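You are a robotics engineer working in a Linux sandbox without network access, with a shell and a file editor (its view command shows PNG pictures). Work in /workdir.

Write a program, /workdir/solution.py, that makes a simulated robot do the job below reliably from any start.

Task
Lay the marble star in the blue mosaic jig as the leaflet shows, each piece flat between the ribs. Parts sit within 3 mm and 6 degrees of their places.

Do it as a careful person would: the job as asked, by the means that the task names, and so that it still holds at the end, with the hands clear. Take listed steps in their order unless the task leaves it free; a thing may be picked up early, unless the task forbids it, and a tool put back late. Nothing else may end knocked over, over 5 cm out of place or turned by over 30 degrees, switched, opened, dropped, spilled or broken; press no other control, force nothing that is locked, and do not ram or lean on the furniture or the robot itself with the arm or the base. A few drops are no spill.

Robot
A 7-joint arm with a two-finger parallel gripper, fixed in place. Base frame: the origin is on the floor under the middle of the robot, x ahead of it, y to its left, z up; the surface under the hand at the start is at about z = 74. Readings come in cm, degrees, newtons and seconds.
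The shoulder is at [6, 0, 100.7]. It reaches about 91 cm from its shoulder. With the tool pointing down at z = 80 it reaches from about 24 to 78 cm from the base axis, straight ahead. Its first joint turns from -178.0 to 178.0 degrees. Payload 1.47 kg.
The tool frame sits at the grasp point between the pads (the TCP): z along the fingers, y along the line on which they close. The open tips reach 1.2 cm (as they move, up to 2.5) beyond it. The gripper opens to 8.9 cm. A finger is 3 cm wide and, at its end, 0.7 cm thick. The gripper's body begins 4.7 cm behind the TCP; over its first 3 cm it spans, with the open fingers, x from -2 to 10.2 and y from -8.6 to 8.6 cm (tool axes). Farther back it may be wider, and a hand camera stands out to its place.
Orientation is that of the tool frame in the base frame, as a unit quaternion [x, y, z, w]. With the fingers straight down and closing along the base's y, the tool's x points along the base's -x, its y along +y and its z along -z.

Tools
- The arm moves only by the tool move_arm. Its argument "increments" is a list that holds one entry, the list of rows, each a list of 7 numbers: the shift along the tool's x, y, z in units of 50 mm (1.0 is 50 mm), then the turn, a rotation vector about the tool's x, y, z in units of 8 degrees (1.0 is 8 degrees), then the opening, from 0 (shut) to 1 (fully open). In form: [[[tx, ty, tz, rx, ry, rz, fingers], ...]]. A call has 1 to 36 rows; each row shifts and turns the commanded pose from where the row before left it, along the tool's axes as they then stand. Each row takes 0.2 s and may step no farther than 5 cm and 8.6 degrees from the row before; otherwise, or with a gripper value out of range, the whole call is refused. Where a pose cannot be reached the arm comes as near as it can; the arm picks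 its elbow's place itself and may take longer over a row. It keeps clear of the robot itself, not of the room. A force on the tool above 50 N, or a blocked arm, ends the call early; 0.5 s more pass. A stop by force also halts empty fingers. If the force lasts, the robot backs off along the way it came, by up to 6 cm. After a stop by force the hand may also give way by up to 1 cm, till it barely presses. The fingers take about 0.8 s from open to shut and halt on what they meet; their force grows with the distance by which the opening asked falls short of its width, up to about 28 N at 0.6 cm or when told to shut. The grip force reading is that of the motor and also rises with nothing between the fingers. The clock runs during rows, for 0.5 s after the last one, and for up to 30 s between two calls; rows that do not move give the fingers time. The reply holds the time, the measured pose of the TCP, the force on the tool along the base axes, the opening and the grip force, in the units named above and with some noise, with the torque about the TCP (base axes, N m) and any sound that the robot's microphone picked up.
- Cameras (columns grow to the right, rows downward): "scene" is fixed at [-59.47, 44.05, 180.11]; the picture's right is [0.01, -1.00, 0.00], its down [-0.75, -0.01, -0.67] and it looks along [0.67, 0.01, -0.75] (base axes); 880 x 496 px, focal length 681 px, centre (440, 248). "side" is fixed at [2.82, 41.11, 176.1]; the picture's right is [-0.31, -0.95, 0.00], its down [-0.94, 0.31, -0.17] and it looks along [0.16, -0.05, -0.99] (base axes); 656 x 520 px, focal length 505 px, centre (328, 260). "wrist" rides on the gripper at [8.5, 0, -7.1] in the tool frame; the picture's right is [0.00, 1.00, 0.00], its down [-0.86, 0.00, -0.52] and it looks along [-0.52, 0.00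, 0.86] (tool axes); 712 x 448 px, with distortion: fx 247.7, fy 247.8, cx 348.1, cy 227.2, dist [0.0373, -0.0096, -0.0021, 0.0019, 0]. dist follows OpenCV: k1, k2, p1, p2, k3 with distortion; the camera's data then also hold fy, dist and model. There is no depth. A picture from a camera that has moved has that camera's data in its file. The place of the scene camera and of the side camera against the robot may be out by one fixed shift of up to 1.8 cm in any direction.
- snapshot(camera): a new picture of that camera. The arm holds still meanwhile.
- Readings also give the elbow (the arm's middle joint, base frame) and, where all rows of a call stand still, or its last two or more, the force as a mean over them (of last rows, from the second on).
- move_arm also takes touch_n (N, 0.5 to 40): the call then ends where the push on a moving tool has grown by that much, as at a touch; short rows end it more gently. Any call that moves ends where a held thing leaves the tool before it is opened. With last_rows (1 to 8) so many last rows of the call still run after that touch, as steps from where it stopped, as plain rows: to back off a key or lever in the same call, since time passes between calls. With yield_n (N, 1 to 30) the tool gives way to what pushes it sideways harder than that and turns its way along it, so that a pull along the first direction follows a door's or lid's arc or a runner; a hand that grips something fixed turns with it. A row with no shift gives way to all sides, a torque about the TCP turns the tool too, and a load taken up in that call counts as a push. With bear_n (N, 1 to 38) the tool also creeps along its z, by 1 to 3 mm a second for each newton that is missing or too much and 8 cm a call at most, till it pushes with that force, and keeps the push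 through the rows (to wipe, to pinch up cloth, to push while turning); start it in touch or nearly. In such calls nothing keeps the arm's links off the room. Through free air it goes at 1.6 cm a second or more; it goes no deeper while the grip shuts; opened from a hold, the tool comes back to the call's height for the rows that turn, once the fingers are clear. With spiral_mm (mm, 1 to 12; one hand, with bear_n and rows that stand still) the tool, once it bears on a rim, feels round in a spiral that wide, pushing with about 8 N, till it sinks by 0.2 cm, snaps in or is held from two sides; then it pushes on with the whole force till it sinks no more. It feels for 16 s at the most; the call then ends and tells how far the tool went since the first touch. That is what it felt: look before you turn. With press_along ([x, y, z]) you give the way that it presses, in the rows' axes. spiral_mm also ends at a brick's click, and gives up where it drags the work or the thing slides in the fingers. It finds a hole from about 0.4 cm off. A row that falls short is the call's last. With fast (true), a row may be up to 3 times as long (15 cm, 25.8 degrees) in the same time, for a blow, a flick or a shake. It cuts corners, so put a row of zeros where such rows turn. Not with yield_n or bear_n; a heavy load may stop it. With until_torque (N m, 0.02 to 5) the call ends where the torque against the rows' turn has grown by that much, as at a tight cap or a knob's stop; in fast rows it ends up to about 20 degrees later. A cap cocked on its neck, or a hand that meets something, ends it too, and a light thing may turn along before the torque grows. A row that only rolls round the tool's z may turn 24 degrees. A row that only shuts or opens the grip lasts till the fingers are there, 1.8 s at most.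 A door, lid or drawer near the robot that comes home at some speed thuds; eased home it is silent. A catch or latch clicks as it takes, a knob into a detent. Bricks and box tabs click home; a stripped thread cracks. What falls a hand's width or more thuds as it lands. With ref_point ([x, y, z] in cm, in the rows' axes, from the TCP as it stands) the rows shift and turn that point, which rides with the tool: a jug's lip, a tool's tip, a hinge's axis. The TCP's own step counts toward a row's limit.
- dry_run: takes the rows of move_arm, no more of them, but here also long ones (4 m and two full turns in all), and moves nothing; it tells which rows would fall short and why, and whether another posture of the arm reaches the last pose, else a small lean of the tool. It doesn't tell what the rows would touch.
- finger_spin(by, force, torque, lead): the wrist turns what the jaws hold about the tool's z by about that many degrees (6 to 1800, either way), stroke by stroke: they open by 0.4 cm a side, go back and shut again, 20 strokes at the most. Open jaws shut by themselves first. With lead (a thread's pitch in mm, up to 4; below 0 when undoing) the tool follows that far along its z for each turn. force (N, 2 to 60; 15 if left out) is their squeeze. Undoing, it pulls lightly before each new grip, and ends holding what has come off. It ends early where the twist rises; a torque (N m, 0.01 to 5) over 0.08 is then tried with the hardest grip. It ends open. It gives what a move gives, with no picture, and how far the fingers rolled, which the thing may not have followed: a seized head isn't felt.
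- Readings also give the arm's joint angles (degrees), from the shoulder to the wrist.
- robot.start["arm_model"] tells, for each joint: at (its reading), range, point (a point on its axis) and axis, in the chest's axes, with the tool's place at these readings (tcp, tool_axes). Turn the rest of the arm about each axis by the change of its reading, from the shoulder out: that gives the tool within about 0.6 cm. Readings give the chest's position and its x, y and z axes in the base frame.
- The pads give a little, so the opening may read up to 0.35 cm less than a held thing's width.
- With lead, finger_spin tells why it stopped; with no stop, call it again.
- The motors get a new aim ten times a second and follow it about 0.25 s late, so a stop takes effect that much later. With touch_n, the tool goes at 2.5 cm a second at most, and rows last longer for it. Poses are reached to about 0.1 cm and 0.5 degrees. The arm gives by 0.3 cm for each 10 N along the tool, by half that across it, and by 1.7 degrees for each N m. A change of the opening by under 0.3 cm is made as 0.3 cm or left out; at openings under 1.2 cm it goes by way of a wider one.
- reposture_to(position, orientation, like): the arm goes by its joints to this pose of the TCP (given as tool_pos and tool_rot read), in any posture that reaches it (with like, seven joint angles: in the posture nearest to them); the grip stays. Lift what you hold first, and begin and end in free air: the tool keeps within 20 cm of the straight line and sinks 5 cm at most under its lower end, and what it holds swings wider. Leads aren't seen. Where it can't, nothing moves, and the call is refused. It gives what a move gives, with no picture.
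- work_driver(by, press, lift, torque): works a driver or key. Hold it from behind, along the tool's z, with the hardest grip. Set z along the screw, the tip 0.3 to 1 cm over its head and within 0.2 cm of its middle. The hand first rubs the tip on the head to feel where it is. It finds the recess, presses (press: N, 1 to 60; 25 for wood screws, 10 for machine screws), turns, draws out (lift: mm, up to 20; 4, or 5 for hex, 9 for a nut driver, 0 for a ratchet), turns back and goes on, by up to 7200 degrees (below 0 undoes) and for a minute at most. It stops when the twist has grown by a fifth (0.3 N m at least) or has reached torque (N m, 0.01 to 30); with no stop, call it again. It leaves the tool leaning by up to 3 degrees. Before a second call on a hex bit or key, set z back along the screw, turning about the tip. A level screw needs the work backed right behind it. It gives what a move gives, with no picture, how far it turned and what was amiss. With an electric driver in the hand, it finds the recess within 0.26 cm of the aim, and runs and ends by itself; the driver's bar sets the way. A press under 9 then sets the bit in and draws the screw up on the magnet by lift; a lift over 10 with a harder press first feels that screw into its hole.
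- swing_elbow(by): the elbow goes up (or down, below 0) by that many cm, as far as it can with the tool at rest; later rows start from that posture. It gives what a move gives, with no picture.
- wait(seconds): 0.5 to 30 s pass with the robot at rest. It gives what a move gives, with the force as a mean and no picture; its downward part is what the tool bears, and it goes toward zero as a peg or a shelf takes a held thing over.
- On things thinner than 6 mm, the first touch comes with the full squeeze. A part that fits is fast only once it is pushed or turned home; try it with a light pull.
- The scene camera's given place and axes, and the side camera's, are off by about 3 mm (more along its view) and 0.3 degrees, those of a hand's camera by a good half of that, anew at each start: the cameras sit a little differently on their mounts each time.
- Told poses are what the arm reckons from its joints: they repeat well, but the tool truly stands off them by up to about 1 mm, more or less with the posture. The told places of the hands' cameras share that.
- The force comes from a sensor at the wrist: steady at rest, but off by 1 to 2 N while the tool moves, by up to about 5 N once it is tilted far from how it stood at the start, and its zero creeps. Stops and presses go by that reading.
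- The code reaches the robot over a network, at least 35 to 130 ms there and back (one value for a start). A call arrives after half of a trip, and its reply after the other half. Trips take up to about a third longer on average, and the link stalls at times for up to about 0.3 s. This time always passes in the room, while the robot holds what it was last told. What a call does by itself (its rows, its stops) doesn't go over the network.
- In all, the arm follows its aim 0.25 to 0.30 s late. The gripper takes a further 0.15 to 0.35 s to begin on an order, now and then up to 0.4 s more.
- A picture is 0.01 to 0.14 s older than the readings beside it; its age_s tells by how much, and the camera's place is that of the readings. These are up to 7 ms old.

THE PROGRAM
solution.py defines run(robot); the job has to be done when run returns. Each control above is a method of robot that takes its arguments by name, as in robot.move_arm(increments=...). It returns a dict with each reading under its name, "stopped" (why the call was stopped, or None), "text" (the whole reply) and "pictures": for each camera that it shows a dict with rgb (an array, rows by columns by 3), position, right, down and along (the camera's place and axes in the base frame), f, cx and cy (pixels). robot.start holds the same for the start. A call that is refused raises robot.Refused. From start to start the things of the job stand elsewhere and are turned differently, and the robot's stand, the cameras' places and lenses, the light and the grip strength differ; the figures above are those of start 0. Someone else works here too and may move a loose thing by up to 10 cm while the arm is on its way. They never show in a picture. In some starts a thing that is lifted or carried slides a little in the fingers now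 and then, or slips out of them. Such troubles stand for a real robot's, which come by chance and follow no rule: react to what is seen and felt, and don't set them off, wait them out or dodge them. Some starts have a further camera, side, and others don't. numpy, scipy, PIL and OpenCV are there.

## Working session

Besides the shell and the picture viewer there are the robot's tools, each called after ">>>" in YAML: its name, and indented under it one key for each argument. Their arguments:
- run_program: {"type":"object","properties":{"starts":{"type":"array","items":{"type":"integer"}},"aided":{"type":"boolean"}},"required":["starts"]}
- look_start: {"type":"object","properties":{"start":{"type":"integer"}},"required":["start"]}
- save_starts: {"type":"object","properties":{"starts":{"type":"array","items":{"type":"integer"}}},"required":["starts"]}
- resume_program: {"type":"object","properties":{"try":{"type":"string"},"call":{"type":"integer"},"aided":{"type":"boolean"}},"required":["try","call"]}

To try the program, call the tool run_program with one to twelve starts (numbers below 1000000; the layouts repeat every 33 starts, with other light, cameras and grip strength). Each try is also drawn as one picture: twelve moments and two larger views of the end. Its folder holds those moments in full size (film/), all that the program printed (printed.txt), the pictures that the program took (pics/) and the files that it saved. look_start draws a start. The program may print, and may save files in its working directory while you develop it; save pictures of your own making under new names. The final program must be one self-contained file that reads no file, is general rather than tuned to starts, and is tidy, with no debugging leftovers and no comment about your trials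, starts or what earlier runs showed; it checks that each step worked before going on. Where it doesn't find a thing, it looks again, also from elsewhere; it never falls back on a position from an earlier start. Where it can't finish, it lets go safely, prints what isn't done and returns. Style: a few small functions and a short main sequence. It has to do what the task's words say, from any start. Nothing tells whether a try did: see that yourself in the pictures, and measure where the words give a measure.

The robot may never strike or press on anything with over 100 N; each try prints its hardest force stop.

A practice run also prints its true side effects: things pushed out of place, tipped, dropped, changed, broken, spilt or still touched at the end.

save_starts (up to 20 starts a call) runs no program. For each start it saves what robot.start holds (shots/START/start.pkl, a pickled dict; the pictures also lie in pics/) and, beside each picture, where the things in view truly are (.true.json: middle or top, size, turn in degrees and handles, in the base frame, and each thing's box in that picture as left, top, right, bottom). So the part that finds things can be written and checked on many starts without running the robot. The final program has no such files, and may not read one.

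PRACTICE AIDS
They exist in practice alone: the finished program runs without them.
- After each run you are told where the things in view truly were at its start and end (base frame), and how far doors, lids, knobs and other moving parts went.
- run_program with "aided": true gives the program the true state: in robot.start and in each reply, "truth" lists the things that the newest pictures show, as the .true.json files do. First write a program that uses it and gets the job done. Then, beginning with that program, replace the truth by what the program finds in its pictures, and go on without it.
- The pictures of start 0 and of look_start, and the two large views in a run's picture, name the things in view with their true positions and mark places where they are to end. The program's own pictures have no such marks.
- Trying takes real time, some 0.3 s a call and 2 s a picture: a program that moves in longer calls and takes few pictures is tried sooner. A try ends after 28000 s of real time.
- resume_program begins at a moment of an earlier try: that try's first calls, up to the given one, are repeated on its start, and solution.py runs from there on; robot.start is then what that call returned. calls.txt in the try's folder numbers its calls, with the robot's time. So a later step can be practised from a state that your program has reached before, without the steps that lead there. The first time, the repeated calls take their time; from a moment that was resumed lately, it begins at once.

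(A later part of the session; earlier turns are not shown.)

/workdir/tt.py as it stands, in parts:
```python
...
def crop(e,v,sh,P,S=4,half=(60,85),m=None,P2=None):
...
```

```bash
cd /workdir && tail -c +56001 solution.py
```

```text
urn stance_at(arm.out(distance, bearing, piece.body[:, 2].max() + HOVER - TABLE - THICK), turn)
        lean = next((lean for lean in range(20, 55, 5) if arm.slack(stance_at(piece.place, 0, lean)) > 0), 55)
        back = frame(yaw=bearing, pitch=-lean)[:3, 2]
        stances = [stance_at(piece.place + distance * back, 0, lean) for distance in (10, 14, 20, 28)]
        return max(stances, key=lambda stance: min(2, self.room([stance], FULL_OPEN)))

    def examine(self, piece):
        """Looks at a piece from close by; gives it as it now lies (or None) and the view."""
        for _ in range(3):
            stance = self.viewpoint(piece)
            view = self.look_from(stance)
            found = self.plausible(spot_pieces([view], [piece.colour], piece.place, 11), 0.6)
            if not piece.on_table or all(flat_distance(p.place, piece.place) > 2.5 for p in found):
                found = self.search([view, self.look_from(self.other_side(stance))], piece)
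            seen = min(found, key=lambda p: flat_distance(p.place, piece.place) + 4 * p.on_table, default=None)
            if seen:
                self.forget(seen)
            if seen is None or flat_distance(seen.place, piece.place) < 2.5:
                return seen, view
            piece = seen
        return None, view

    def search(self, views, piece):
        """Looks for a piece that was moved or has fallen; notes all of its colour that are near."""
        flat = self.plausible(spot_pieces(views, [piece.colour], piece.place, 11), 0.6)
        known = self.laid() + flat + [p for p in self.loose if p.on_table and p.colour != piece.colour]
        fallen = self.plausible(spot_fallen(views, piece.colour, piece.place, 11, known), 0.25)
        found = flat + [p for p in fallen if p.score > 0.42 or self.on_jig(p.place)]
        for cell in self.cells:
            if cell.shape is piece.shape and not cell.filled and best_face(views, piece.colour, cell.pose) > 0.85 \
                    and all(flat_distance(p.place, cell.place) > 2.5 for p in found):
                found.append(Piece(piece.colour, cell.pose, 0.7))
        for other in found:
            self.forget(other)
            self.loose.append(other)
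        return found

    def forget(self, piece):
        self.loose = [p for p in self.loose if flat_distance(p.place, piece.place) > 2.5 or p.colour != piece.colour]

    def other_side(self, stance):
        """A stance from which the camera sees the same spot from another side."""
        turns = [turn for turn in stance[3] + np.array([100, -100, 60, -60]) if abs(turn) < MAX_TURN]
        stances = [stance_at(raised(stance, up)[:3], turn, stance[4]) for up in (1, 8) for turn in turns]
        return max(stances, key=lambda s: min(2.5, self.room([s], FULL_OPEN)))

    def plan_rake(self, piece, turn, pitch, width, side):
        """Finger tips set behind the piece to pull it away: (worth, stance, pull, width), or None."""
        arm, middle = self.arm, apply(piece.pose, piece.shape.middle)
        axes = frame([*middle[:2], TABLE], arm.bearing(middle) + turn) @ frame([0, side, 0])
        x, y, _ = apply(np.linalg.inv(axes) @ piece.pose, piece.shape.rims).T
        behind = x[np.abs(np.abs(y) - width / 2 - 0.5) < 0.9].max(initial=0) + 0.5 + np.tan(np.radians(pitch))
        place = apply(axes, [behind + unit(pitch) @ [PAD / 2, -tip_length(width), 0], 0, 0])
        start = stance_at([*place[:2], self.height(TABLE + 0.8, width, pitch)], arm.turn_to(place, yaw_of(axes)), 0, pitch)
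        pull = -PULL * axes[:3, 0]
        prints = apply(axes, lattice(behind + np.linspace(0, 1, 3), np.linspace(-1, 1, 3) * (width / 2 + 0.7), [0]))
        if min(arm.slack(start), arm.slack(shifted(start, pull))) < 0.3 or self.ground(prints) > TABLE + RIM + 0.1:
            return None
        room = self.room([start, shifted(start, pull)], width)
        lane = apply(axes, lattice(-np.arange(3, PULL + 4), np.arange(-3, 4), [0]))
        out = flat_distance(middle + pull, arm.shoulder)
        worth = (min(2, room) + 4 * self.bare(lane).mean() + width / 4 - pitch / 60 - abs(turn) / 150 - abs(side)
                 - 2 * self.on_jig(prints).any() - 0.3 * max(0, out - GRIP_REACH + 3, 32 - out))
        return (worth, start, pull, width) if room > 0.3 else None

    def rake(self, piece):
        """Pulls a piece that can't be gripped over the table; gives it where it should now lie."""
        arm = self.arm
        ways = product(range(-150, 151, 15), range(10, 61, 10), (2.0, 0.0), (0, -1.2, 1.2))
        plans = [self.plan_rake(piece, *way) for way in ways]
        if not any(plans):
            return piece
        _, start, pull, width = max(filter(None, plans), key=lambda plan: plan[0])
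        arm.straighten()
        self.travel(raised(start, 4), width)
        arm.sink(start, 0)
        if np.linalg.norm(arm.place - start[:3]) < 0.7:
            arm.go(shifted(raised(arm.stance, 0.1), pull), step=0.5, touch_n=8)
        moved = (arm.place - start[:3]) * [1, 1, 0]
        arm.go(shifted(arm.stance, -0.06 * moved), raised(arm.stance, 5))
        return Piece(piece.colour, frame(0.8 * moved) @ piece.pose, piece.score)

    def take(self, grip):
        """Makes the grip; tells whether the piece is held, else leaves it."""
        arm = self.arm
        self.travel(raised(grip.stance, 2.5 + grip.depth), grip.opening)
        if not arm.sink(grip.stance, 0.4):
            arm.go(raised(arm.stance, 0.1))
        grip.depth -= arm.place[2] - grip.stance[2]
        if grip.depth > 0.18:
            arm.grip(max(0, grip.pinch.width - (0.8 if grip.exact else 1.3 + tilt_of(grip.piece.pose) / 10)))
            if self.check_grip(grip):
                return True
        print(f"The grip on a {grip.piece.name} failed; looking again.")
        self.blocked.append(arm.pose)
        arm.grip(grip.opening)
        arm.go(raised(arm.stance, 4))
        return False

    def check_grip(self, grip):
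        """Sees how the piece sits in the shut fingers; tells whether it is held as planned."""
        tool, piece, heading = self.tool(), grip.piece, grip.pinch.heading
        grip.local = np.linalg.inv(tool) @ piece.pose
        if not self.holds() or not grip.exact:
            return self.holds()
        guess = tool @ frame(grip.local[:3, 3] * [1, 0, 1], roll=180) @ frame(yaw=-heading)
        pose, sides = fit_piece([self.look()], piece.shape, guess, HELD, heading)
        grip.local = np.linalg.inv(tool) @ pose
        return agreement(sides, 0.9) > 0.4 and abs(self.arm.opening - grip.pinch.width) < 0.35

    # ------------------------------------------------------------ laying it

    def crowded(self, colour):
        """Whether the cells of this colour have laid neighbours; the first ring has none."""
        return colour != RINGS[0][0] or any(cell.filled for cell in self.cells[4:])

    def tool(self):
        return frame([0, 0, -self.sag]) @ self.arm.pose

    def holds(self):
        return self.arm.opening > self.arm.width + 0.35

    def sight(self, grip):
        """The held piece's pose from a new picture, or None where it doesn't sit as it should."""
        view, guess = self.look(), self.tool() @ grip.local
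        fits = [(*fit_piece([view], grip.piece.shape, frame([0, 0, -slid]) @ guess, CARRIED, grip.pinch.heading), slid)
                for slid in SLIDES]
        pose, sides, _ = max(fits, key=lambda fit: agreement(fit[1], 0.9) - 0.1 * (fit[2] > 0)
                             - 2 * abs(fit[0][2, 3] + fit[2] - guess[2, 3]))
        return pose if agreement(sides, 0.9) > 0.25 and tilt_of(pose) < 4 and pose[2, 3] < guess[2, 3] + 0.2 else None

    def carry(self, grip, goal):
        """Brings the held piece over a stance, low but clear of all others; tells whether it is still held."""
        lowest = apply(self.tool() @ grip.local, grip.piece.shape.body)[:, 2].min()
        z = self.arm.place[2] + SEATED + (0.9 if grip.exact else 2.0) - lowest
        self.arm.go(np.r_[self.arm.stance[:2], z, self.arm.stance[3:]], step=1.5)
        return self.holds() and self.travel(np.r_[goal[:2], z, goal[3:]], step=3.0) and self.holds()

    def lower(self, grip, cell):
        """Lines the held piece up with the cell and lowers it; tells whether it got down."""
        arm = self.arm
        for _ in range(3):
            pose, over = self.sight(grip), arm.stance
            if pose is None:
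                return False
            swing = frame(yaw=wrap(yaw_of(cell.pose) - yaw_of(pose), grip.piece.shape.period))
            place = cell.place + apply(swing, arm.place - pose[:3, 3])
            if self.crowded(cell.colour):
                place[2] = max(place[2], self.height(SEATED, grip.pinch.width))
            stance = stance_at(place + [0, 0, 0.07], over[3])
            stance[3] += wrap(yaw_of(swing @ arm.pose) - yaw_of(arm.pose_at(stance)))
            arm.go(np.r_[stance[:2], over[2], stance[3:]])
            arm.sink(stance, 0.4)
            if not self.holds():
                return False
            if arm.place[2] < stance[2] + 0.15:
                return True
            arm.go(over, step=1.0)
        self.loose.append(Piece(cell.colour, cell.pose, 0.6))  # a piece may have fallen there unseen
        return False

    def let_go(self):
        self.arm.go(width=self.arm.opening + 0.6, rest=3)
        self.arm.go(shifted(self.arm.stance, -3 * self.arm.pose[:3, 2]), step=1.5)

    def square_up(self, cell):
        """Pushes a piece off a rib: the fingers shut on what stands out over its neighbours, from each side in turn."""
        shape = cell.shape
        for normal in shape.normals[:3 if shape is TRIANGLE else 2]:
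            low, high = (shape.corners @ normal).min(), (shape.corners @ normal).max()
            side = cell.pose @ frame(normal * (low + high) / 2, np.degrees(np.arctan2(normal[1], normal[0])) + 90)
            stance = stance_at([*side[:2, 3], self.height(SEATED + 0.05, high - low)], self.nearest_turn(side, 180))
            self.travel(raised(stance, 2.5), high - low + 1.6)
            if self.arm.sink(stance, 0.4):
                self.arm.grip(high - low - 0.8)
                self.arm.grip(high - low + 1.0)

    def settle(self, cell):
        """Feels whether the piece lies flat in the cell, and helps it off a rib."""
        for tries in range(3):
            above = self.feel(cell.pose @ frame(cell.shape.middle))
            if not 0.12 < above < 0.8 or tries == 2:
                break
            print(f"A {cell.name} sits on a rib; pushing it in.")
            self.square_up(cell)
        cell.filled, cell.disturbed = -0.25 < above <= 0.12, False
        self.sag += 0.3 * above * cell.filled
        return cell.filled

    def free_spot(self, nearest):
        """The place on the table, that far from the shoulder at least, with most bare room round it."""
        grid = level_grid(self.jig[:2, 3], 35, 0.5)
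        points = np.c_[grid.reshape(-1, 2), np.full(len(grid) ** 2, TABLE)]
        room = 0.5 * cv2.distanceTransform(np.pad(np.uint8(self.bare(points).reshape(len(grid), -1)), 1), cv2.DIST_L2, 5)
        out = flat_distance(points.T, self.arm.shoulder)
        usable = (out > nearest) & (out < GRIP_REACH - 4)
        for sheet in self.sheets:
            usable &= sheet_distance(sheet, points) > 9
        score = np.minimum(room[1:-1, 1:-1].ravel(), 6.5) - flat_distance(points.T, self.arm.place) / 40
        return points[np.argmax(score - 99 * ~usable)]

    def put_back(self, grip):
        """Sets a piece that can't be laid as it is held down flat on a free spot, turned a little, to be taken anew."""
        arm, pitch = self.arm, grip.stance[5]
        on_edge = tilt_of(grip.piece.pose) > 15 and abs(arm.opening - THICK) < 0.3
        spot = self.free_spot(48 if on_edge or pitch else 28)
        if on_edge:
            turns = np.copysign(90, grip.local[1, 2]) * np.r_[1, -1]
            stances = [stance_at([*spot[:2], TABLE + 3 + self.sag], turn, TIPPING) for turn in turns]
        else:
            place = [*spot[:2], self.height(TABLE + 0.3, arm.opening, pitch)]
            turns = [0] if pitch else [arm.stance[3] - np.copysign(30, arm.stance[3]), 150, -150]
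            stances = [stance_at(place, turn, 0, pitch) for turn in turns]
        stance = max(stances, key=lambda s: min(4, self.room([s], arm.opening + 0.6)))
        stance[:2] -= apply(arm.pose_at(stance) @ grip.local, grip.piece.shape.centre)[:2] - spot[:2]
        if self.carry(grip, stance):
            arm.sink(stance, 2.0)
            self.let_go()

    def cell_under(self, piece):
        """The empty cell that the piece lies in or all but in, if any."""
        for cell in self.empty(piece.colour):
            off = np.linalg.inv(cell.pose) @ piece.pose
            if np.linalg.norm(off[:3, 3] * [1, 1, 0.7]) < 0.8 and abs(wrap(yaw_of(off), piece.shape.period)) < 10:
                return cell
        return None

    def bring(self, grip):
        """Takes the held piece to a cell, or else to a free spot; gives where to look for it if it isn't laid."""
        piece, back = grip.piece, np.zeros(3)
        _, cell, turn = self.best_cell(piece, grip.pinch.heading, self.arm.stance[3])
        if grip.exact and self.carry(grip, stance_at(cell.place, turn)) and self.lower(grip, cell):
            self.let_go()
            return None if self.settle(cell) else Piece(piece.colour, cell.pose, 1.0)
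        if self.holds():
            self.put_back(grip)
        else:
            print(f"A {piece.name} slipped out of the fingers; looking for it.")
            back = (piece.place - self.arm.place) / max(1, flat_distance(piece.place, self.arm.place) / 5)
        pose = self.tool() @ grip.local
        return Piece(piece.colour, frame([*(pose[:2, 3] + back[:2]), SEATED], yaw_of(pose)), 1.0)

    def lay(self, sought):
        """One try at laying a piece; gives where to look for it next, if anywhere."""
        piece, view = self.examine(sought)
        if piece is None:
            if sought.score > 0.75:
                self.lost.append(sought)
                self.survey()
            return None
        for cell in self.cells:
            cell.disturbed |= cell.filled and not piece.on_table and flat_distance(cell.place, piece.place) < 7
        if (cell := self.cell_under(piece)) and self.settle(cell):
            return None
        if cell:
            piece, view = self.examine(piece)
        grip = piece and (self.best_grip(piece, view) or self.best_grip(piece, view, PITCHES))
        if not grip:
            return self.rake(piece) if piece and not self.on_jig(piece.place) else piece
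        if not self.take(grip):
            return piece
        if piece.on_table:
            self.spare.append(piece)
        return self.bring(grip)

    def lay_all(self, colour):
        """Fills the empty cells of one colour, looking round again where no piece of it is known."""
        while self.empty(colour):
            pieces = [p for p in self.loose if p.colour == colour]
            self.tries[colour] += 1
            if self.tries[colour] > MAX_TRIES or not pieces and self.surveys >= MAX_SURVEYS:
                raise Stuck(f"a {colour} {SHAPES[colour].name} could not be " + ("laid" if pieces else "found"))
            self.arm.straighten()
            if pieces:
                piece = max(pieces, key=lambda p: min(p.score, 0.6) + 0.05 * (not p.on_table)
                            - flat_distance(p.place, self.jig[:3, 3]) / 1000)
                self.loose.remove(piece)
                if stray := self.lay(piece):
                    self.loose.append(stray)
            else:
                self.survey()
                self.loose += [Piece(colour, frame([*p.place[:2], SEATED], 40 * self.surveys), 0.6)
                               for p in self.lost if p.colour == colour]

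    def inspect(self):
        """Looks whether the laid pieces are still in their cells, and feels those that it isn't sure of."""
        first = np.clip(self.arm.stance[3], -90, 90)
        views = [self.look_from(self.by_jig(0, 0, 17, turn)) for turn in (first, first - np.copysign(120, first))]
        for cell in self.cells:
            face = best_face(views, cell.colour, cell.pose)
            if cell.filled and (face < 0.85 or cell.disturbed):
                self.settle(cell)

    def retire(self):
        """Sets down what the hand may still hold and takes the hand clear."""
        arm = self.arm
        if self.holds():
            arm.sink(np.r_[arm.stance[:2], self.height(TABLE + 0.4, arm.opening, arm.stance[5]), arm.stance[3:]], 2.0)
            self.let_go()
        self.travel(stance_at(arm.out(45, arm.bearing(arm.place), TABLE + 30), arm.stance[3]), arm.width)
        arm.grip(FULL_OPEN)


def run(robot):
    job = Job(robot)
    try:
        job.find_jig()
        job.survey()
        job.feel_floor()
        while colours := [colour for colour in SHAPES if job.empty(colour)]:
            job.lay_all(colours[0])
            job.inspect()
    except (Stuck, robot.Refused) as trouble:
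        print("Stopped:", trouble)
    job.retire()
    missing = [f"{len(job.empty(c))} {c} {SHAPES[c].name}(s)" for c in SHAPES if job.empty(c)]
    print("Not laid: " + ", ".join(missing) if missing else "The star is laid.")
```

```bash
cd /workdir && cat > sheet31.py <<'E'
import glob
from PIL import Image, ImageDraw
ds=sorted(glob.glob('runs/031_start*'))
W,H=340*3//2,300*3//2
out=Image.new('RGB',(W*4,H*3))
for i,d in enumerate(ds):
    ps=sorted(glob.glob(d+'/pics/*_wrist.png'),key=lambda p:int(p.split('/')[-1].split('_')[0]))
    im=Image.open(ps[-2]).convert('RGB').crop((186,10,526,310)).resize((W,H),Image.LANCZOS)
    ImageDraw.Draw(im).text((5,5),d[-4:],fill=(255,255,0))
    out.paste(im,(i%4*W,i//4*H))
out.save('v/end031.png')
E
python sheet31.py; for d in runs/031_start* runs/030_start*; do echo "== $d"; cat $d/printed.txt; done
```

```text
== runs/031_start2000
The grip on a white triangle failed; looking again.
A black square sits on a rib; pushing it in.
The star is laid.
== runs/031_start2003
A red diamond slipped out of the fingers; looking for it.
The star is laid.
== runs/031_start2006
A green diamond slipped out of the fingers; looking for it.
A red diamond slipped out of the fingers; looking for it.
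A red diamond sits on a rib; pushing it in.
The star is laid.
== runs/031_start2009
The star is laid.
== runs/031_start2012
A red diamond slipped out of the fingers; looking for it.
A red diamond sits on a rib; pushing it in.
A white triangle slipped out of the fingers; looking for it.
A black square sits on a rib; pushing it in.
The star is laid.
== runs/031_start2015
The star is laid.
== runs/031_start2018
A green diamond sits on a rib; pushing it in.
The grip on a green diamond failed; looking again.
A red diamond slipped out of the fingers; looking for it.
The star is laid.
== runs/031_start2021
A red diamond sits on a rib; pushing it in.
The star is laid.
== runs/031_start2024
The star is laid.
== runs/031_start2027
A green diamond slipped out of the fingers; looking for it.
A black square slipped out of the fingers; looking for it.
The star is laid.
== runs/031_start2030
The grip on a black square failed; looking again.
The star is laid.
== runs/031_start2035
The grip on a green diamond failed; looking again.
The star is laid.
== runs/030_start1015
The grip on a red diamond failed; looking again.
A red diamond sits on a rib; pushing it in.
A white triangle slipped out of the fingers; looking for it.
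A white triangle slipped out of the fingers; looking for it.
A black square slipped out of the fingers; looking for it.
A black square slipped out of the fingers; looking for it.
The star is laid.
== runs/030_start1030
The star is laid.
```

View /workdir/v/end031.png

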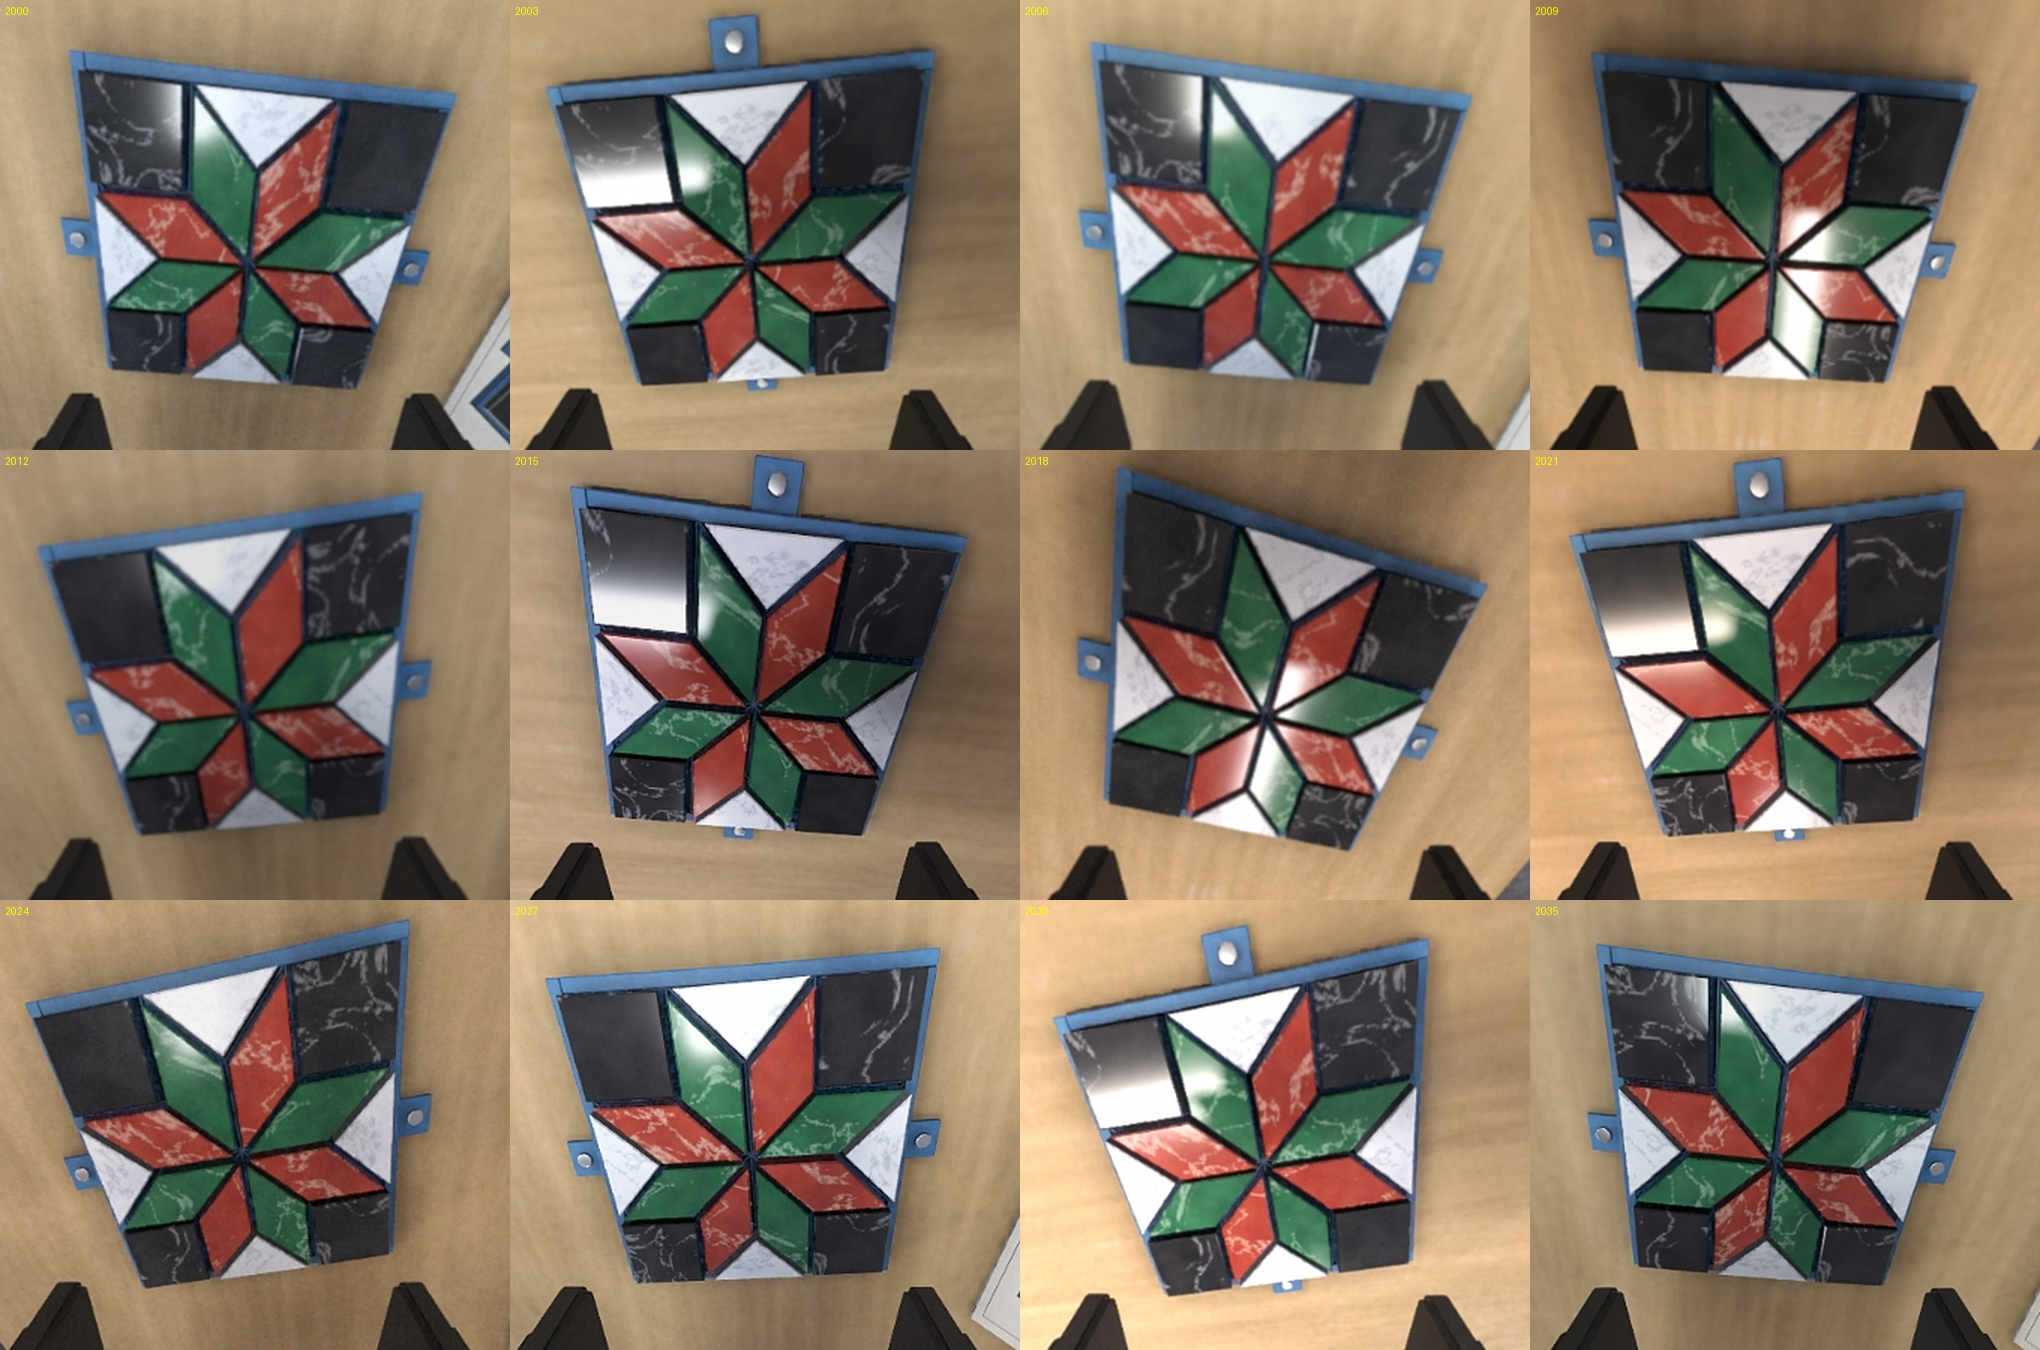

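```bash
cd /workdir && for d in runs/031_start* runs/030_start*; do cmp $d/solution.py solution.py && echo "$d same"; done; grep -n "open(\|np.load\|pickle\|DEV\|truth" solution.py
```

```text
runs/031_start2000 same
runs/031_start2003 same
runs/031_start2006 same
runs/031_start2009 same
runs/031_start2012 same
runs/031_start2015 same
runs/031_start2018 same
runs/031_start2021 same
runs/031_start2024 same
runs/031_start2027 same
runs/031_start2030 same
runs/031_start2035 same
runs/030_start1015 same
runs/030_start1030 same
```

>>> run_program:
  starts: [3003,3006,3009,3012,3015,3018,3021,3024,3027,3030]

```text
start 3003: the program ran to its end; ended at 606 s after 336 calls; force stops 0; side effects: none; picture: runs/032_start3003/film.png
truly, at the start (base frame, cm): green marble diamond middle [11.3, 40.3, 74.9], turned 146.0 degrees; red marble diamond middle [16.5, 58.8, 74.9], turned 132.0 degrees; green marble diamond middle [40.2, 33.0, 74.9], turned 51.0 degrees; red marble diamond middle [49.6, 45.4, 74.9], turned 125.0 degrees; green marble diamond middle [46.7, 38.6, 74.9], turned 134.0 degrees; red marble diamond middle [28.2, 24.1, 74.9], turned 49.0 degrees; green marble diamond middle [26.0, 32.5, 74.9], turned -156.0 degrees; red marble diamond middle [15.2, 28.6, 74.9], turned 147.0 degrees; white marble triangle middle [12.4, 51.6, 74.9], turned -176.0 degrees; white marble triangle middle [33.3, 19.3, 74.9], turned 147.0 degrees; white marble triangle middle [35.2, 62.3, 74.9], turned 36.0 degrees; white marble triangle middle [64.1, 44.9, 74.9], turned 80.0 degrees; black marble square middle [-0.2, 55.0, 74.9], turned 154.0 degrees; black marble square middle [42.1, 22.1, 74.9], turned 120.0 degrees; black marble square middle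 [26.9, 59.5, 74.9], turned 105.0 degrees; black marble square middle [54.5, 30.6, 74.9], turned -56.0 degrees
truly, at the end (base frame, cm): green marble diamond middle [37.1, 44.0, 75.7], turned 158.0 degrees; red marble diamond middle [30.5, 50.5, 75.7], turned 112.0 degrees; green marble diamond middle [30.6, 41.3, 75.7], turned 67.0 degrees; red marble diamond middle [34.4, 41.3, 75.7], turned 113.0 degrees; green marble diamond middle [27.8, 47.8, 75.7], turned 157.0 degrees; red marble diamond middle [36.9, 47.7, 75.7], turned 23.0 degrees; green marble diamond middle [34.3, 50.6, 75.7], turned -113.0 degrees; red marble diamond middle [27.9, 44.0, 75.7], turned -158.0 degrees; white marble triangle middle [27.3, 51.2, 75.7], turned 135.0 degrees; white marble triangle middle [27.2, 40.6, 75.7], turned -135.0 degrees; white marble triangle middle [37.7, 51.2, 75.7], turned 45.0 degrees; white marble triangle middle [37.8, 40.8, 75.7], turned -45.0 degrees; black marble square middle [32.4, 55.1, 75.7], turned 135.0 degrees; black marble square middle [41.7, 45.8, 75.7], turned 135.0 degrees; black marble square middle [23.2, 45.9, 75.7], turned 136.0 degrees; black marble square middle [32.5, 36.7, 75.7], turned -45.0 degrees
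A red diamond sits on a rib; pushing it in.
A black square slipped out of the fingers; looking for it.
The star is laid.

start 3006: the program ran to its end; ended at 607 s after 336 calls; force stops 0; side effects: none; picture: runs/032_start3006/film.png
truly, at the start (base frame, cm): green marble diamond middle [41.4, 16.8, 74.9], turned -52.0 degrees; red marble diamond middle [50.9, 16.9, 74.9], turned 99.0 degrees; green marble diamond middle [62.0, -17.4, 74.9], turned -112.0 degrees; red marble diamond middle [63.0, 15.8, 74.9], turned -135.0 degrees; green marble diamond middle [62.9, -3.8, 74.9], turned -113.0 degrees; red marble diamond middle [31.9, -15.5, 74.9], turned 2.0 degrees; green marble diamond middle [36.9, -7.3, 74.9], turned 36.0 degrees; red marble diamond middle [30.6, 8.4, 74.9], turned 164.0 degrees; white marble triangle middle [43.6, 27.5, 74.9], turned 128.0 degrees; white marble triangle middle [30.0, -22.5, 74.9], turned -111.0 degrees; white marble triangle middle [75.3, 23.7, 74.9], turned -127.0 degrees; white marble triangle middle [51.8, -16.5, 74.9], turned -10.0 degrees; black marble square middle [32.0, 26.5, 74.9], turned -89.0 degrees; black marble square middle [39.3, -27.4, 74.9], turned -100.0 degrees; black marble square middle [54.3, 28.4, 74.9], turned 94.0 degrees; black marble square middle [62.2, -27.0, 74.9], turned 90.0 degrees
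truly, at the end (base frame, cm): green marble diamond middle [48.5, 4.2, 75.7], turned -68.0 degrees; red marble diamond middle [48.4, -5.1, 75.7], turned 67.0 degrees; green marble diamond middle [52.3, -5.0, 75.7], turned -68.0 degrees; red marble diamond middle [52.3, 4.1, 75.7], turned -113.0 degrees; green marble diamond middle [45.9, -2.4, 75.7], turned -157.0 degrees; red marble diamond middle [54.9, -2.3, 75.7], turned -21.0 degrees; green marble diamond middle [55.0, 1.5, 75.7], turned 23.0 degrees; red marble diamond middle [45.7, 1.5, 75.7], turned 157.0 degrees; white marble triangle middle [50.4, 6.9, 75.7], turned 90.0 degrees; white marble triangle middle [50.4, -7.9, 75.7], turned -90.0 degrees; white marble triangle middle [43.0, -0.5, 75.7], turned -180.0 degrees; white marble triangle middle [57.8, -0.4, 75.7], turned 0.0 degrees; black marble square middle [43.9, 6.0, 75.7], turned -91.0 degrees; black marble square middle [56.9, -7.0, 75.7], turned -89.0 degrees; black marble square middle [56.9, 6.0, 75.7], turned 90.0 degrees; black marble square middle [43.9, -7.0, 75.7], turned 89.0 degrees
The grip on a red diamond failed; looking again.
A red diamond sits on a rib; pushing it in.
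The star is laid.

start 3009: the program ran to its end; ended at 644 s after 344 calls; force stops 0; side effects: none; picture: runs/032_start3009/film.png
truly, at the start (base frame, cm): green marble diamond middle [14.3, 45.5, 74.9], turned 33.0 degrees; red marble diamond middle [21.9, 58.3, 74.9], turned 52.0 degrees; green marble diamond middle [44.6, 37.5, 74.9], turned -37.0 degrees; red marble diamond middle [37.6, 68.3, 74.9], turned 138.0 degrees; green marble diamond middle [51.6, 53.5, 74.9], turned 119.0 degrees; red marble diamond middle [37.7, 28.8, 74.9], turned 46.0 degrees; green marble diamond middle [28.6, 31.5, 74.9], turned -160.0 degrees; red marble diamond middle [1.3, 49.7, 74.9], turned -64.0 degrees; white marble triangle middle [16.6, 63.6, 74.9], turned -10.0 degrees; white marble triangle middle [38.6, 14.9, 74.9], turned 115.0 degrees; white marble triangle middle [29.8, 68.0, 74.9], turned -136.0 degrees; white marble triangle middle [50.3, 29.0, 74.9], turned -40.0 degrees; black marble square middle [3.7, 59.0, 74.9], turned -116.0 degrees; black marble square middle [42.5, 23.1, 74.9], turned -60.0 degrees; black marble square middle [29.8, 77.9, 74.9], turned 151.0 degrees; black marble square middle [57.7, 42.2, 74.9], turned 159.0 degrees
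truly, at the end (base frame, cm): green marble diamond middle [34.1, 44.9, 75.7], turned 67.0 degrees; red marble diamond middle [40.7, 51.4, 75.7], turned 22.0 degrees; green marble diamond middle [40.6, 47.5, 75.7], turned -22.0 degrees; red marble diamond middle [34.1, 53.9, 75.7], turned 112.0 degrees; green marble diamond middle [31.4, 51.3, 75.7], turned 158.0 degrees; red marble diamond middle [31.4, 47.6, 75.7], turned 22.0 degrees; green marble diamond middle [37.9, 54.0, 75.7], turned -112.0 degrees; red marble diamond middle [38.0, 44.8, 75.7], turned -67.0 degrees; white marble triangle middle [41.2, 44.3, 75.7], turned -45.0 degrees; white marble triangle middle [30.8, 54.6, 75.7], turned 135.0 degrees; white marble triangle middle [30.8, 44.3, 75.7], turned -135.0 degrees; white marble triangle middle [41.2, 54.7, 75.7], turned 45.0 degrees; black marble square middle [26.8, 49.4, 75.7], turned -134.0 degrees; black marble square middle [36.0, 40.2, 75.7], turned -45.0 degrees; black marble square middle [36.0, 58.6, 75.7], turned 135.0 degrees; black marble square middle [45.3, 49.4, 75.7], turned 136.0 degrees
The grip on a red diamond failed; looking again.
A black square sits on a rib; pushing it in.
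The star is laid.

start 3012: the program ran to its end; ended at 681 s after 370 calls; force stops 0; side effects: none; picture: runs/032_start3012/film.png
truly, at the start (base frame, cm): green marble diamond middle [15.5, 36.1, 74.9], turned -47.0 degrees; red marble diamond middle [21.9, 42.4, 74.9], turned 60.0 degrees; green marble diamond middle [39.8, 23.2, 74.9], turned 176.0 degrees; red marble diamond middle [37.1, 57.4, 74.9], turned 51.0 degrees; green marble diamond middle [53.7, 32.2, 74.9], turned 43.0 degrees; red marble diamond middle [44.4, 10.2, 74.9], turned 96.0 degrees; green marble diamond middle [26.7, 21.7, 74.9], turned 107.0 degrees; red marble diamond middle [27.0, 34.8, 74.9], turned 138.0 degrees; white marble triangle middle [15.5, 46.5, 74.9], turned 113.0 degrees; white marble triangle middle [53.5, 22.1, 74.9], turned -138.0 degrees; white marble triangle middle [33.4, 65.6, 74.9], turned -125.0 degrees; white marble triangle middle [51.3, 43.7, 74.9], turned 91.0 degrees; black marble square middle [28.4, 60.8, 74.9], turned -135.0 degrees; black marble square middle [49.5, 17.0, 74.9], turned -45.0 degrees; black marble square middle [23.8, 54.5, 74.9], turned -10.0 degrees; black marble square middle [74.4, 34.0, 74.9], turned 34.0 degrees
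truly, at the end (base frame, cm): green marble diamond middle [44.1, 37.0, 75.7], turned -22.0 degrees; red marble diamond middle [44.1, 40.8, 75.7], turned 23.0 degrees; green marble diamond middle [41.4, 43.5, 75.7], turned -113.0 degrees; red marble diamond middle [34.9, 36.9, 75.7], turned 22.0 degrees; green marble diamond middle [37.6, 34.2, 75.7], turned 67.0 degrees; red marble diamond middle [37.6, 43.4, 75.7], turned 112.0 degrees; green marble diamond middle [34.9, 40.7, 75.7], turned 157.0 degrees; red marble diamond middle [41.5, 34.2, 75.7], turned 112.0 degrees; white marble triangle middle [34.3, 44.1, 75.7], turned 135.0 degrees; white marble triangle middle [34.3, 33.6, 75.7], turned -136.0 degrees; white marble triangle middle [44.7, 33.6, 75.7], turned -45.0 degrees; white marble triangle middle [44.7, 44.0, 75.7], turned 46.0 degrees; black marble square middle [30.4, 38.9, 75.7], turned -135.0 degrees; black marble square middle [48.8, 38.8, 75.7], turned -45.0 degrees; black marble square middle [39.5, 29.5, 75.7], turned -45.0 degrees; black marble square middle [39.6, 48.1, 75.7], turned 45.0 degrees
A red diamond sits on a rib; pushing it in.
The star is laid.

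start 3015: the program ran to its end; ended at 535 s after 300 calls; force stops 0; side effects: none; picture: runs/032_start3015/film.png
truly, at the start (base frame, cm): green marble diamond middle [62.7, 42.5, 74.9], turned 161.0 degrees; red marble diamond middle [40.9, 35.4, 74.9], turned -8.0 degrees; green marble diamond middle [44.0, 5.3, 74.9], turned -71.0 degrees; red marble diamond middle [59.7, 31.8, 74.9], turned -48.0 degrees; green marble diamond middle [55.6, 4.2, 74.9], turned 1.0 degrees; red marble diamond middle [33.4, 0.8, 74.9], turned -111.0 degrees; green marble diamond middle [31.7, 14.3, 74.9], turned -55.0 degrees; red marble diamond middle [31.5, 26.9, 74.9], turned -39.0 degrees; white marble triangle middle [31.1, 36.4, 74.9], turned 82.0 degrees; white marble triangle middle [40.1, -8.1, 74.9], turned -77.0 degrees; white marble triangle middle [64.3, 18.2, 74.9], turned -94.0 degrees; white marble triangle middle [49.7, -4.9, 74.9], turned 36.0 degrees; black marble square middle [32.4, 43.9, 74.9], turned -115.0 degrees; black marble square middle [58.7, -6.8, 74.9], turned -6.0 degrees; black marble square middle [44.9, 43.4, 74.9], turned 150.0 degrees; black marble square middle [66.6, -6.4, 74.9], turned 179.0 degrees
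truly, at the end (base frame, cm): green marble diamond middle [55.0, 21.4, 75.7], turned -158.0 degrees; red marble diamond middle [45.8, 21.4, 75.7], turned -22.0 degrees; green marble diamond middle [52.3, 14.8, 75.7], turned -68.0 degrees; red marble diamond middle [48.5, 14.9, 75.7], turned -113.0 degrees; green marble diamond middle [45.8, 17.7, 75.7], turned 22.0 degrees; red marble diamond middle [55.1, 17.6, 75.7], turned -22.0 degrees; green marble diamond middle [48.5, 24.1, 75.7], turned -67.0 degrees; red marble diamond middle [52.4, 24.1, 75.7], turned -113.0 degrees; white marble triangle middle [57.8, 19.4, 75.7], turned 0.0 degrees; white marble triangle middle [43.1, 19.4, 75.7], turned 180.0 degrees; white marble triangle middle [50.5, 12.1, 75.7], turned -90.0 degrees; white marble triangle middle [50.4, 26.9, 75.7], turned 91.0 degrees; black marble square middle [56.9, 26.0, 75.7], turned 179.0 degrees; black marble square middle [43.9, 13.0, 75.7], turned -1.0 degrees; black marble square middle [57.0, 13.0, 75.7], turned 90.0 degrees; black marble square middle [43.8, 26.0, 75.7], turned -180.0 degrees
The star is laid.

start 3018: the program ran to its end; ended at 549 s after 313 calls; force stops 0; side effects: none; picture: runs/032_start3018/film.png
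truly, at the start (base frame, cm): green marble diamond middle [40.5, 28.8, 74.9], turned -1.0 degrees; red marble diamond middle [55.0, 30.1, 74.9], turned -166.0 degrees; green marble diamond middle [53.7, 1.4, 74.9], turned 8.0 degrees; red marble diamond middle [67.2, 25.9, 74.9], turned -77.0 degrees; green marble diamond middle [70.8, 10.8, 74.9], turned -80.0 degrees; red marble diamond middle [39.0, -2.3, 74.9], turned -16.0 degrees; green marble diamond middle [32.8, 7.6, 74.9], turned 55.0 degrees; red marble diamond middle [35.7, 20.4, 74.9], turned -119.0 degrees; white marble triangle middle [45.2, 37.3, 74.9], turned 180.0 degrees; white marble triangle middle [35.6, -13.0, 74.9], turned -89.0 degrees; white marble triangle middle [68.9, 35.8, 74.9], turned -11.0 degrees; white marble triangle middle [73.4, -14.2, 74.9], turned -168.0 degrees; black marble square middle [34.9, 40.3, 74.9], turned 101.0 degrees; black marble square middle [54.1, -6.7, 74.9], turned -114.0 degrees; black marble square middle [61.8, 39.4, 74.9], turned 97.0 degrees; black marble square middle [41.7, 9.8, 74.9], turned 31.0 degrees
truly, at the end (base frame, cm): green marble diamond middle [57.3, 9.9, 75.7], turned -68.0 degrees; red marble diamond middle [60.0, 12.5, 75.7], turned 158.0 degrees; green marble diamond middle [50.8, 12.6, 75.7], turned 23.0 degrees; red marble diamond middle [53.6, 9.9, 75.7], turned -112.0 degrees; green marble diamond middle [53.5, 19.1, 75.7], turned -67.0 degrees; red marble diamond middle [50.7, 16.5, 75.7], turned -22.0 degrees; green marble diamond middle [59.8, 16.3, 75.7], turned 23.0 degrees; red marble diamond middle [57.3, 19.2, 75.7], turned -113.0 degrees; white marble triangle middle [48.1, 14.4, 75.7], turned 180.0 degrees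; white marble triangle middle [62.8, 14.5, 75.7], turned -1.0 degrees; white marble triangle middle [55.5, 7.1, 75.7], turned -91.0 degrees; white marble triangle middle [55.5, 21.9, 75.7], turned 90.0 degrees; black marble square middle [49.0, 7.9, 75.7], turned 90.0 degrees; black marble square middle [61.9, 21.0, 75.7], turned -91.0 degrees; black marble square middle [48.8, 21.0, 75.7], turned 90.0 degrees; black marble square middle [62.0, 7.9, 75.7], turned 0.0 degrees
A red diamond sits on a rib; pushing it in.
The star is laid.

start 3021: the program ran to its end; ended at 645 s after 355 calls; force stops 0; side effects: none; picture: runs/032_start3021/film.png
truly, at the start (base frame, cm): green marble diamond middle [18.1, 39.8, 74.9], turned -132.0 degrees; red marble diamond middle [46.6, 55.3, 74.9], turned -21.0 degrees; green marble diamond middle [56.6, 33.2, 74.9], turned 56.0 degrees; red marble diamond middle [37.6, 60.6, 74.9], turned 53.0 degrees; green marble diamond middle [63.5, 40.8, 74.9], turned -55.0 degrees; red marble diamond middle [41.4, 19.6, 74.9], turned 39.0 degrees; green marble diamond middle [33.8, 25.2, 74.9], turned 42.0 degrees; red marble diamond middle [25.1, 34.5, 74.9], turned -59.0 degrees; white marble triangle middle [23.5, 49.9, 74.9], turned 94.0 degrees; white marble triangle middle [48.0, 14.5, 74.9], turned -158.0 degrees; white marble triangle middle [24.0, 62.6, 74.9], turned 34.0 degrees; white marble triangle middle [63.7, 26.4, 74.9], turned -111.0 degrees; black marble square middle [11.1, 43.5, 74.9], turned 29.0 degrees; black marble square middle [52.6, 21.4, 74.9], turned -37.0 degrees; black marble square middle [35.7, 70.9, 74.9], turned -162.0 degrees; black marble square middle [70.4, 31.2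, 74.9], turned 146.0 degrees
truly, at the end (base frame, cm): green marble diamond middle [47.6, 40.5, 75.7], turned 157.0 degrees; red marble diamond middle [45.0, 37.8, 75.7], turned -67.0 degrees; green marble diamond middle [41.2, 37.9, 75.7], turned 67.0 degrees; red marble diamond middle [47.7, 44.3, 75.7], turned 22.0 degrees; green marble diamond middle [38.4, 44.2, 75.7], turned -23.0 degrees; red marble diamond middle [38.5, 40.5, 75.7], turned 22.0 degrees; green marble diamond middle [44.9, 47.0, 75.7], turned 68.0 degrees; red marble diamond middle [41.2, 47.0, 75.7], turned -68.0 degrees; white marble triangle middle [48.3, 47.5, 75.7], turned 45.0 degrees; white marble triangle middle [37.9, 47.6, 75.7], turned 134.0 degrees; white marble triangle middle [48.3, 37.2, 75.7], turned -45.0 degrees; white marble triangle middle [37.7, 37.2, 75.7], turned -135.0 degrees; black marble square middle [33.9, 42.4, 75.7], turned 45.0 degrees; black marble square middle [43.0, 33.2, 75.7], turned -45.0 degrees; black marble square middle [52.4, 42.3, 75.7], turned 135.0 degrees; black marble square middle [43.1, 51.6, 75.7], turned 136.0 degrees
A red diamond sits on a rib; pushing it in.
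A white triangle slipped out of the fingers; looking for it.
A white triangle slipped out of the fingers; looking for it.
The star is laid.

start 3024: the program ran to its end; ended at 518 s after 292 calls; force stops 0; side effects: none; picture: runs/032_start3024/film.png
truly, at the start (base frame, cm): green marble diamond middle [5.7, 48.3, 74.9], turned 41.0 degrees; red marble diamond middle [15.1, 56.9, 74.9], turned 37.0 degrees; green marble diamond middle [39.7, 39.3, 74.9], turned 10.0 degrees; red marble diamond middle [23.6, 65.3, 74.9], turned 43.0 degrees; green marble diamond middle [46.9, 50.1, 74.9], turned 159.0 degrees; red marble diamond middle [26.5, 27.1, 74.9], turned 37.0 degrees; green marble diamond middle [19.9, 30.0, 74.9], turned 48.0 degrees; red marble diamond middle [14.0, 38.0, 74.9], turned 122.0 degrees; white marble triangle middle [4.5, 60.9, 74.9], turned 162.0 degrees; white marble triangle middle [34.6, 17.1, 74.9], turned 104.0 degrees; white marble triangle middle [21.0, 73.0, 74.9], turned -4.0 degrees; white marble triangle middle [47.3, 31.2, 74.9], turned -51.0 degrees; black marble square middle [-1.1, 52.0, 74.9], turned 95.0 degrees; black marble square middle [39.6, 26.3, 74.9], turned -72.0 degrees; black marble square middle [12.0, 64.7, 74.9], turned -47.0 degrees; black marble square middle [52.4, 39.4, 74.9], turned 26.0 degrees
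truly, at the end (base frame, cm): green marble diamond middle [24.3, 51.4, 75.7], turned -22.0 degrees; red marble diamond middle [24.3, 47.5, 75.7], turned 23.0 degrees; green marble diamond middle [30.8, 54.0, 75.7], turned 68.0 degrees; red marble diamond middle [33.5, 51.3, 75.7], turned 22.0 degrees; green marble diamond middle [33.5, 47.5, 75.7], turned 157.0 degrees; red marble diamond middle [30.8, 44.8, 75.7], turned 112.0 degrees; green marble diamond middle [26.9, 44.8, 75.7], turned 67.0 degrees; red marble diamond middle [27.0, 54.1, 75.7], turned 113.0 degrees; white marble triangle middle [23.8, 54.7, 75.7], turned 136.0 degrees; white marble triangle middle [23.7, 44.3, 75.7], turned -135.0 degrees; white marble triangle middle [34.1, 54.7, 75.7], turned 44.0 degrees; white marble triangle middle [34.2, 44.2, 75.7], turned -45.0 degrees; black marble square middle [38.2, 49.4, 75.7], turned 45.0 degrees; black marble square middle [28.9, 58.6, 75.7], turned -45.0 degrees; black marble square middle [19.7, 49.4, 75.7], turned -44.0 degrees; black marble square middle [28.9, 40.3, 75.7], turned 45.0 degrees
The star is laid.

start 3027: the program ran to its end; ended at 583 s after 328 calls; force stops 0; side effects: none; picture: runs/032_start3027/film.png
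truly, at the start (base frame, cm): green marble diamond middle [41.0, 20.2, 74.9], turned 82.0 degrees; red marble diamond middle [49.2, 23.7, 74.9], turned -104.0 degrees; green marble diamond middle [45.9, -11.5, 74.9], turned 0.0 degrees; red marble diamond middle [52.9, 34.4, 74.9], turned -30.0 degrees; green marble diamond middle [62.1, -8.3, 74.9], turned -174.0 degrees; red marble diamond middle [32.7, -14.4, 74.9], turned 175.0 degrees; green marble diamond middle [31.7, 0.8, 74.9], turned -45.0 degrees; red marble diamond middle [31.4, 11.2, 74.9], turned 5.0 degrees; white marble triangle middle [63.1, 14.5, 74.9], turned 80.0 degrees; white marble triangle middle [32.3, -20.6, 74.9], turned 77.0 degrees; white marble triangle middle [62.6, 25.2, 74.9], turned 124.0 degrees; white marble triangle middle [53.2, -22.2, 74.9], turned -178.0 degrees; black marble square middle [30.6, 19.6, 74.9], turned -63.0 degrees; black marble square middle [44.2, -18.5, 74.9], turned -75.0 degrees; black marble square middle [34.9, 34.0, 74.9], turned 135.0 degrees; black marble square middle [61.2, -16.0, 74.9], turned -4.0 degrees
truly, at the end (base frame, cm): green marble diamond middle [48.5, 9.0, 75.7], turned 113.0 degrees; red marble diamond middle [52.3, 9.0, 75.7], turned -113.0 degrees; green marble diamond middle [55.0, 6.4, 75.7], turned 22.0 degrees; red marble diamond middle [45.8, 6.4, 75.7], turned -23.0 degrees; green marble diamond middle [45.8, 2.6, 75.7], turned -158.0 degrees; red marble diamond middle [48.4, -0.2, 75.7], turned -112.0 degrees; green marble diamond middle [52.4, -0.1, 75.7], turned -68.0 degrees; red marble diamond middle [55.0, 2.6, 75.7], turned -22.0 degrees; white marble triangle middle [57.8, 4.5, 75.7], turned 0.0 degrees;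 white marble triangle middle [50.4, -2.9, 75.7], turned -90.0 degrees; white marble triangle middle [50.5, 11.9, 75.7], turned 90.0 degrees; white marble triangle middle [43.0, 4.5, 75.7], turned 180.0 degrees; black marble square middle [57.0, 11.0, 75.7], turned -90.0 degrees; black marble square middle [43.8, 11.0, 75.7], turned 0.0 degrees; black marble square middle [56.9, -2.1, 75.7], turned 90.0 degrees; black marble square middle [43.8, -2.0, 75.7], turned 0.0 degrees
The grip on a green diamond failed; looking again.
A red diamond sits on a rib; pushing it in.
A white triangle slipped out of the fingers; looking for it.
A black square slipped out of the fingers; looking for it.
The star is laid.

start 3030: the program ran to its end; ended at 550 s after 303 calls; force stops 0; side effects: none; picture: runs/032_start3030/film.png
truly, at the start (base frame, cm): green marble diamond middle [29.5, 36.1, 74.9], turned 52.0 degrees; red marble diamond middle [63.5, 39.8, 74.9], turned -94.0 degrees; green marble diamond middle [45.3, 5.5, 74.9], turned 0.0 degrees; red marble diamond middle [51.1, 35.9, 74.9], turned -7.0 degrees; green marble diamond middle [61.6, 4.5, 74.9], turned 17.0 degrees; red marble diamond middle [33.4, 4.9, 74.9], turned 12.0 degrees; green marble diamond middle [32.5, 14.4, 74.9], turned -33.0 degrees; red marble diamond middle [36.5, 25.6, 74.9], turned -150.0 degrees; white marble triangle middle [39.9, 42.1, 74.9], turned -86.0 degrees; white marble triangle middle [29.7, -3.4, 74.9], turned 162.0 degrees; white marble triangle middle [51.3, 44.3, 74.9], turned -36.0 degrees; white marble triangle middle [54.5, -3.5, 74.9], turned -55.0 degrees; black marble square middle [34.9, 48.5, 74.9], turned 2.0 degrees; black marble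 square middle [37.0, -6.4, 74.9], turned -167.0 degrees; black marble square middle [64.7, 13.7, 74.9], turned -82.0 degrees; black marble square middle [64.5, -6.5, 74.9], turned 169.0 degrees
truly, at the end (base frame, cm): green marble diamond middle [48.5, 24.1, 75.7], turned 113.0 degrees; red marble diamond middle [48.5, 14.9, 75.7], turned -112.0 degrees; green marble diamond middle [45.8, 17.6, 75.7], turned 22.0 degrees; red marble diamond middle [45.9, 21.4, 75.7], turned -23.0 degrees; green marble diamond middle [55.0, 21.4, 75.7], turned 23.0 degrees; red marble diamond middle [52.4, 24.2, 75.7], turned 68.0 degrees; green marble diamond middle [52.3, 14.8, 75.7], turned -67.0 degrees; red marble diamond middle [55.0, 17.6, 75.7], turned 158.0 degrees; white marble triangle middle [43.0, 19.5, 75.7], turned -180.0 degrees; white marble triangle middle [50.4, 26.9, 75.7], turned 90.0 degrees; white marble triangle middle [50.4, 12.1, 75.7], turned -90.0 degrees; white marble triangle middle [57.8, 19.4, 75.7], turned 0.0 degrees; black marble square middle [57.0, 26.0, 75.7], turned -1.0 degrees; black marble square middle [43.8, 26.0, 75.7], turned -90.0 degrees; black marble square middle [56.9, 13.0, 75.7], turned -91.0 degrees; black marble square middle [43.9, 13.0, 75.7], turned 179.0 degrees
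The grip on a red diamond failed; looking again.
The star is laid.
```

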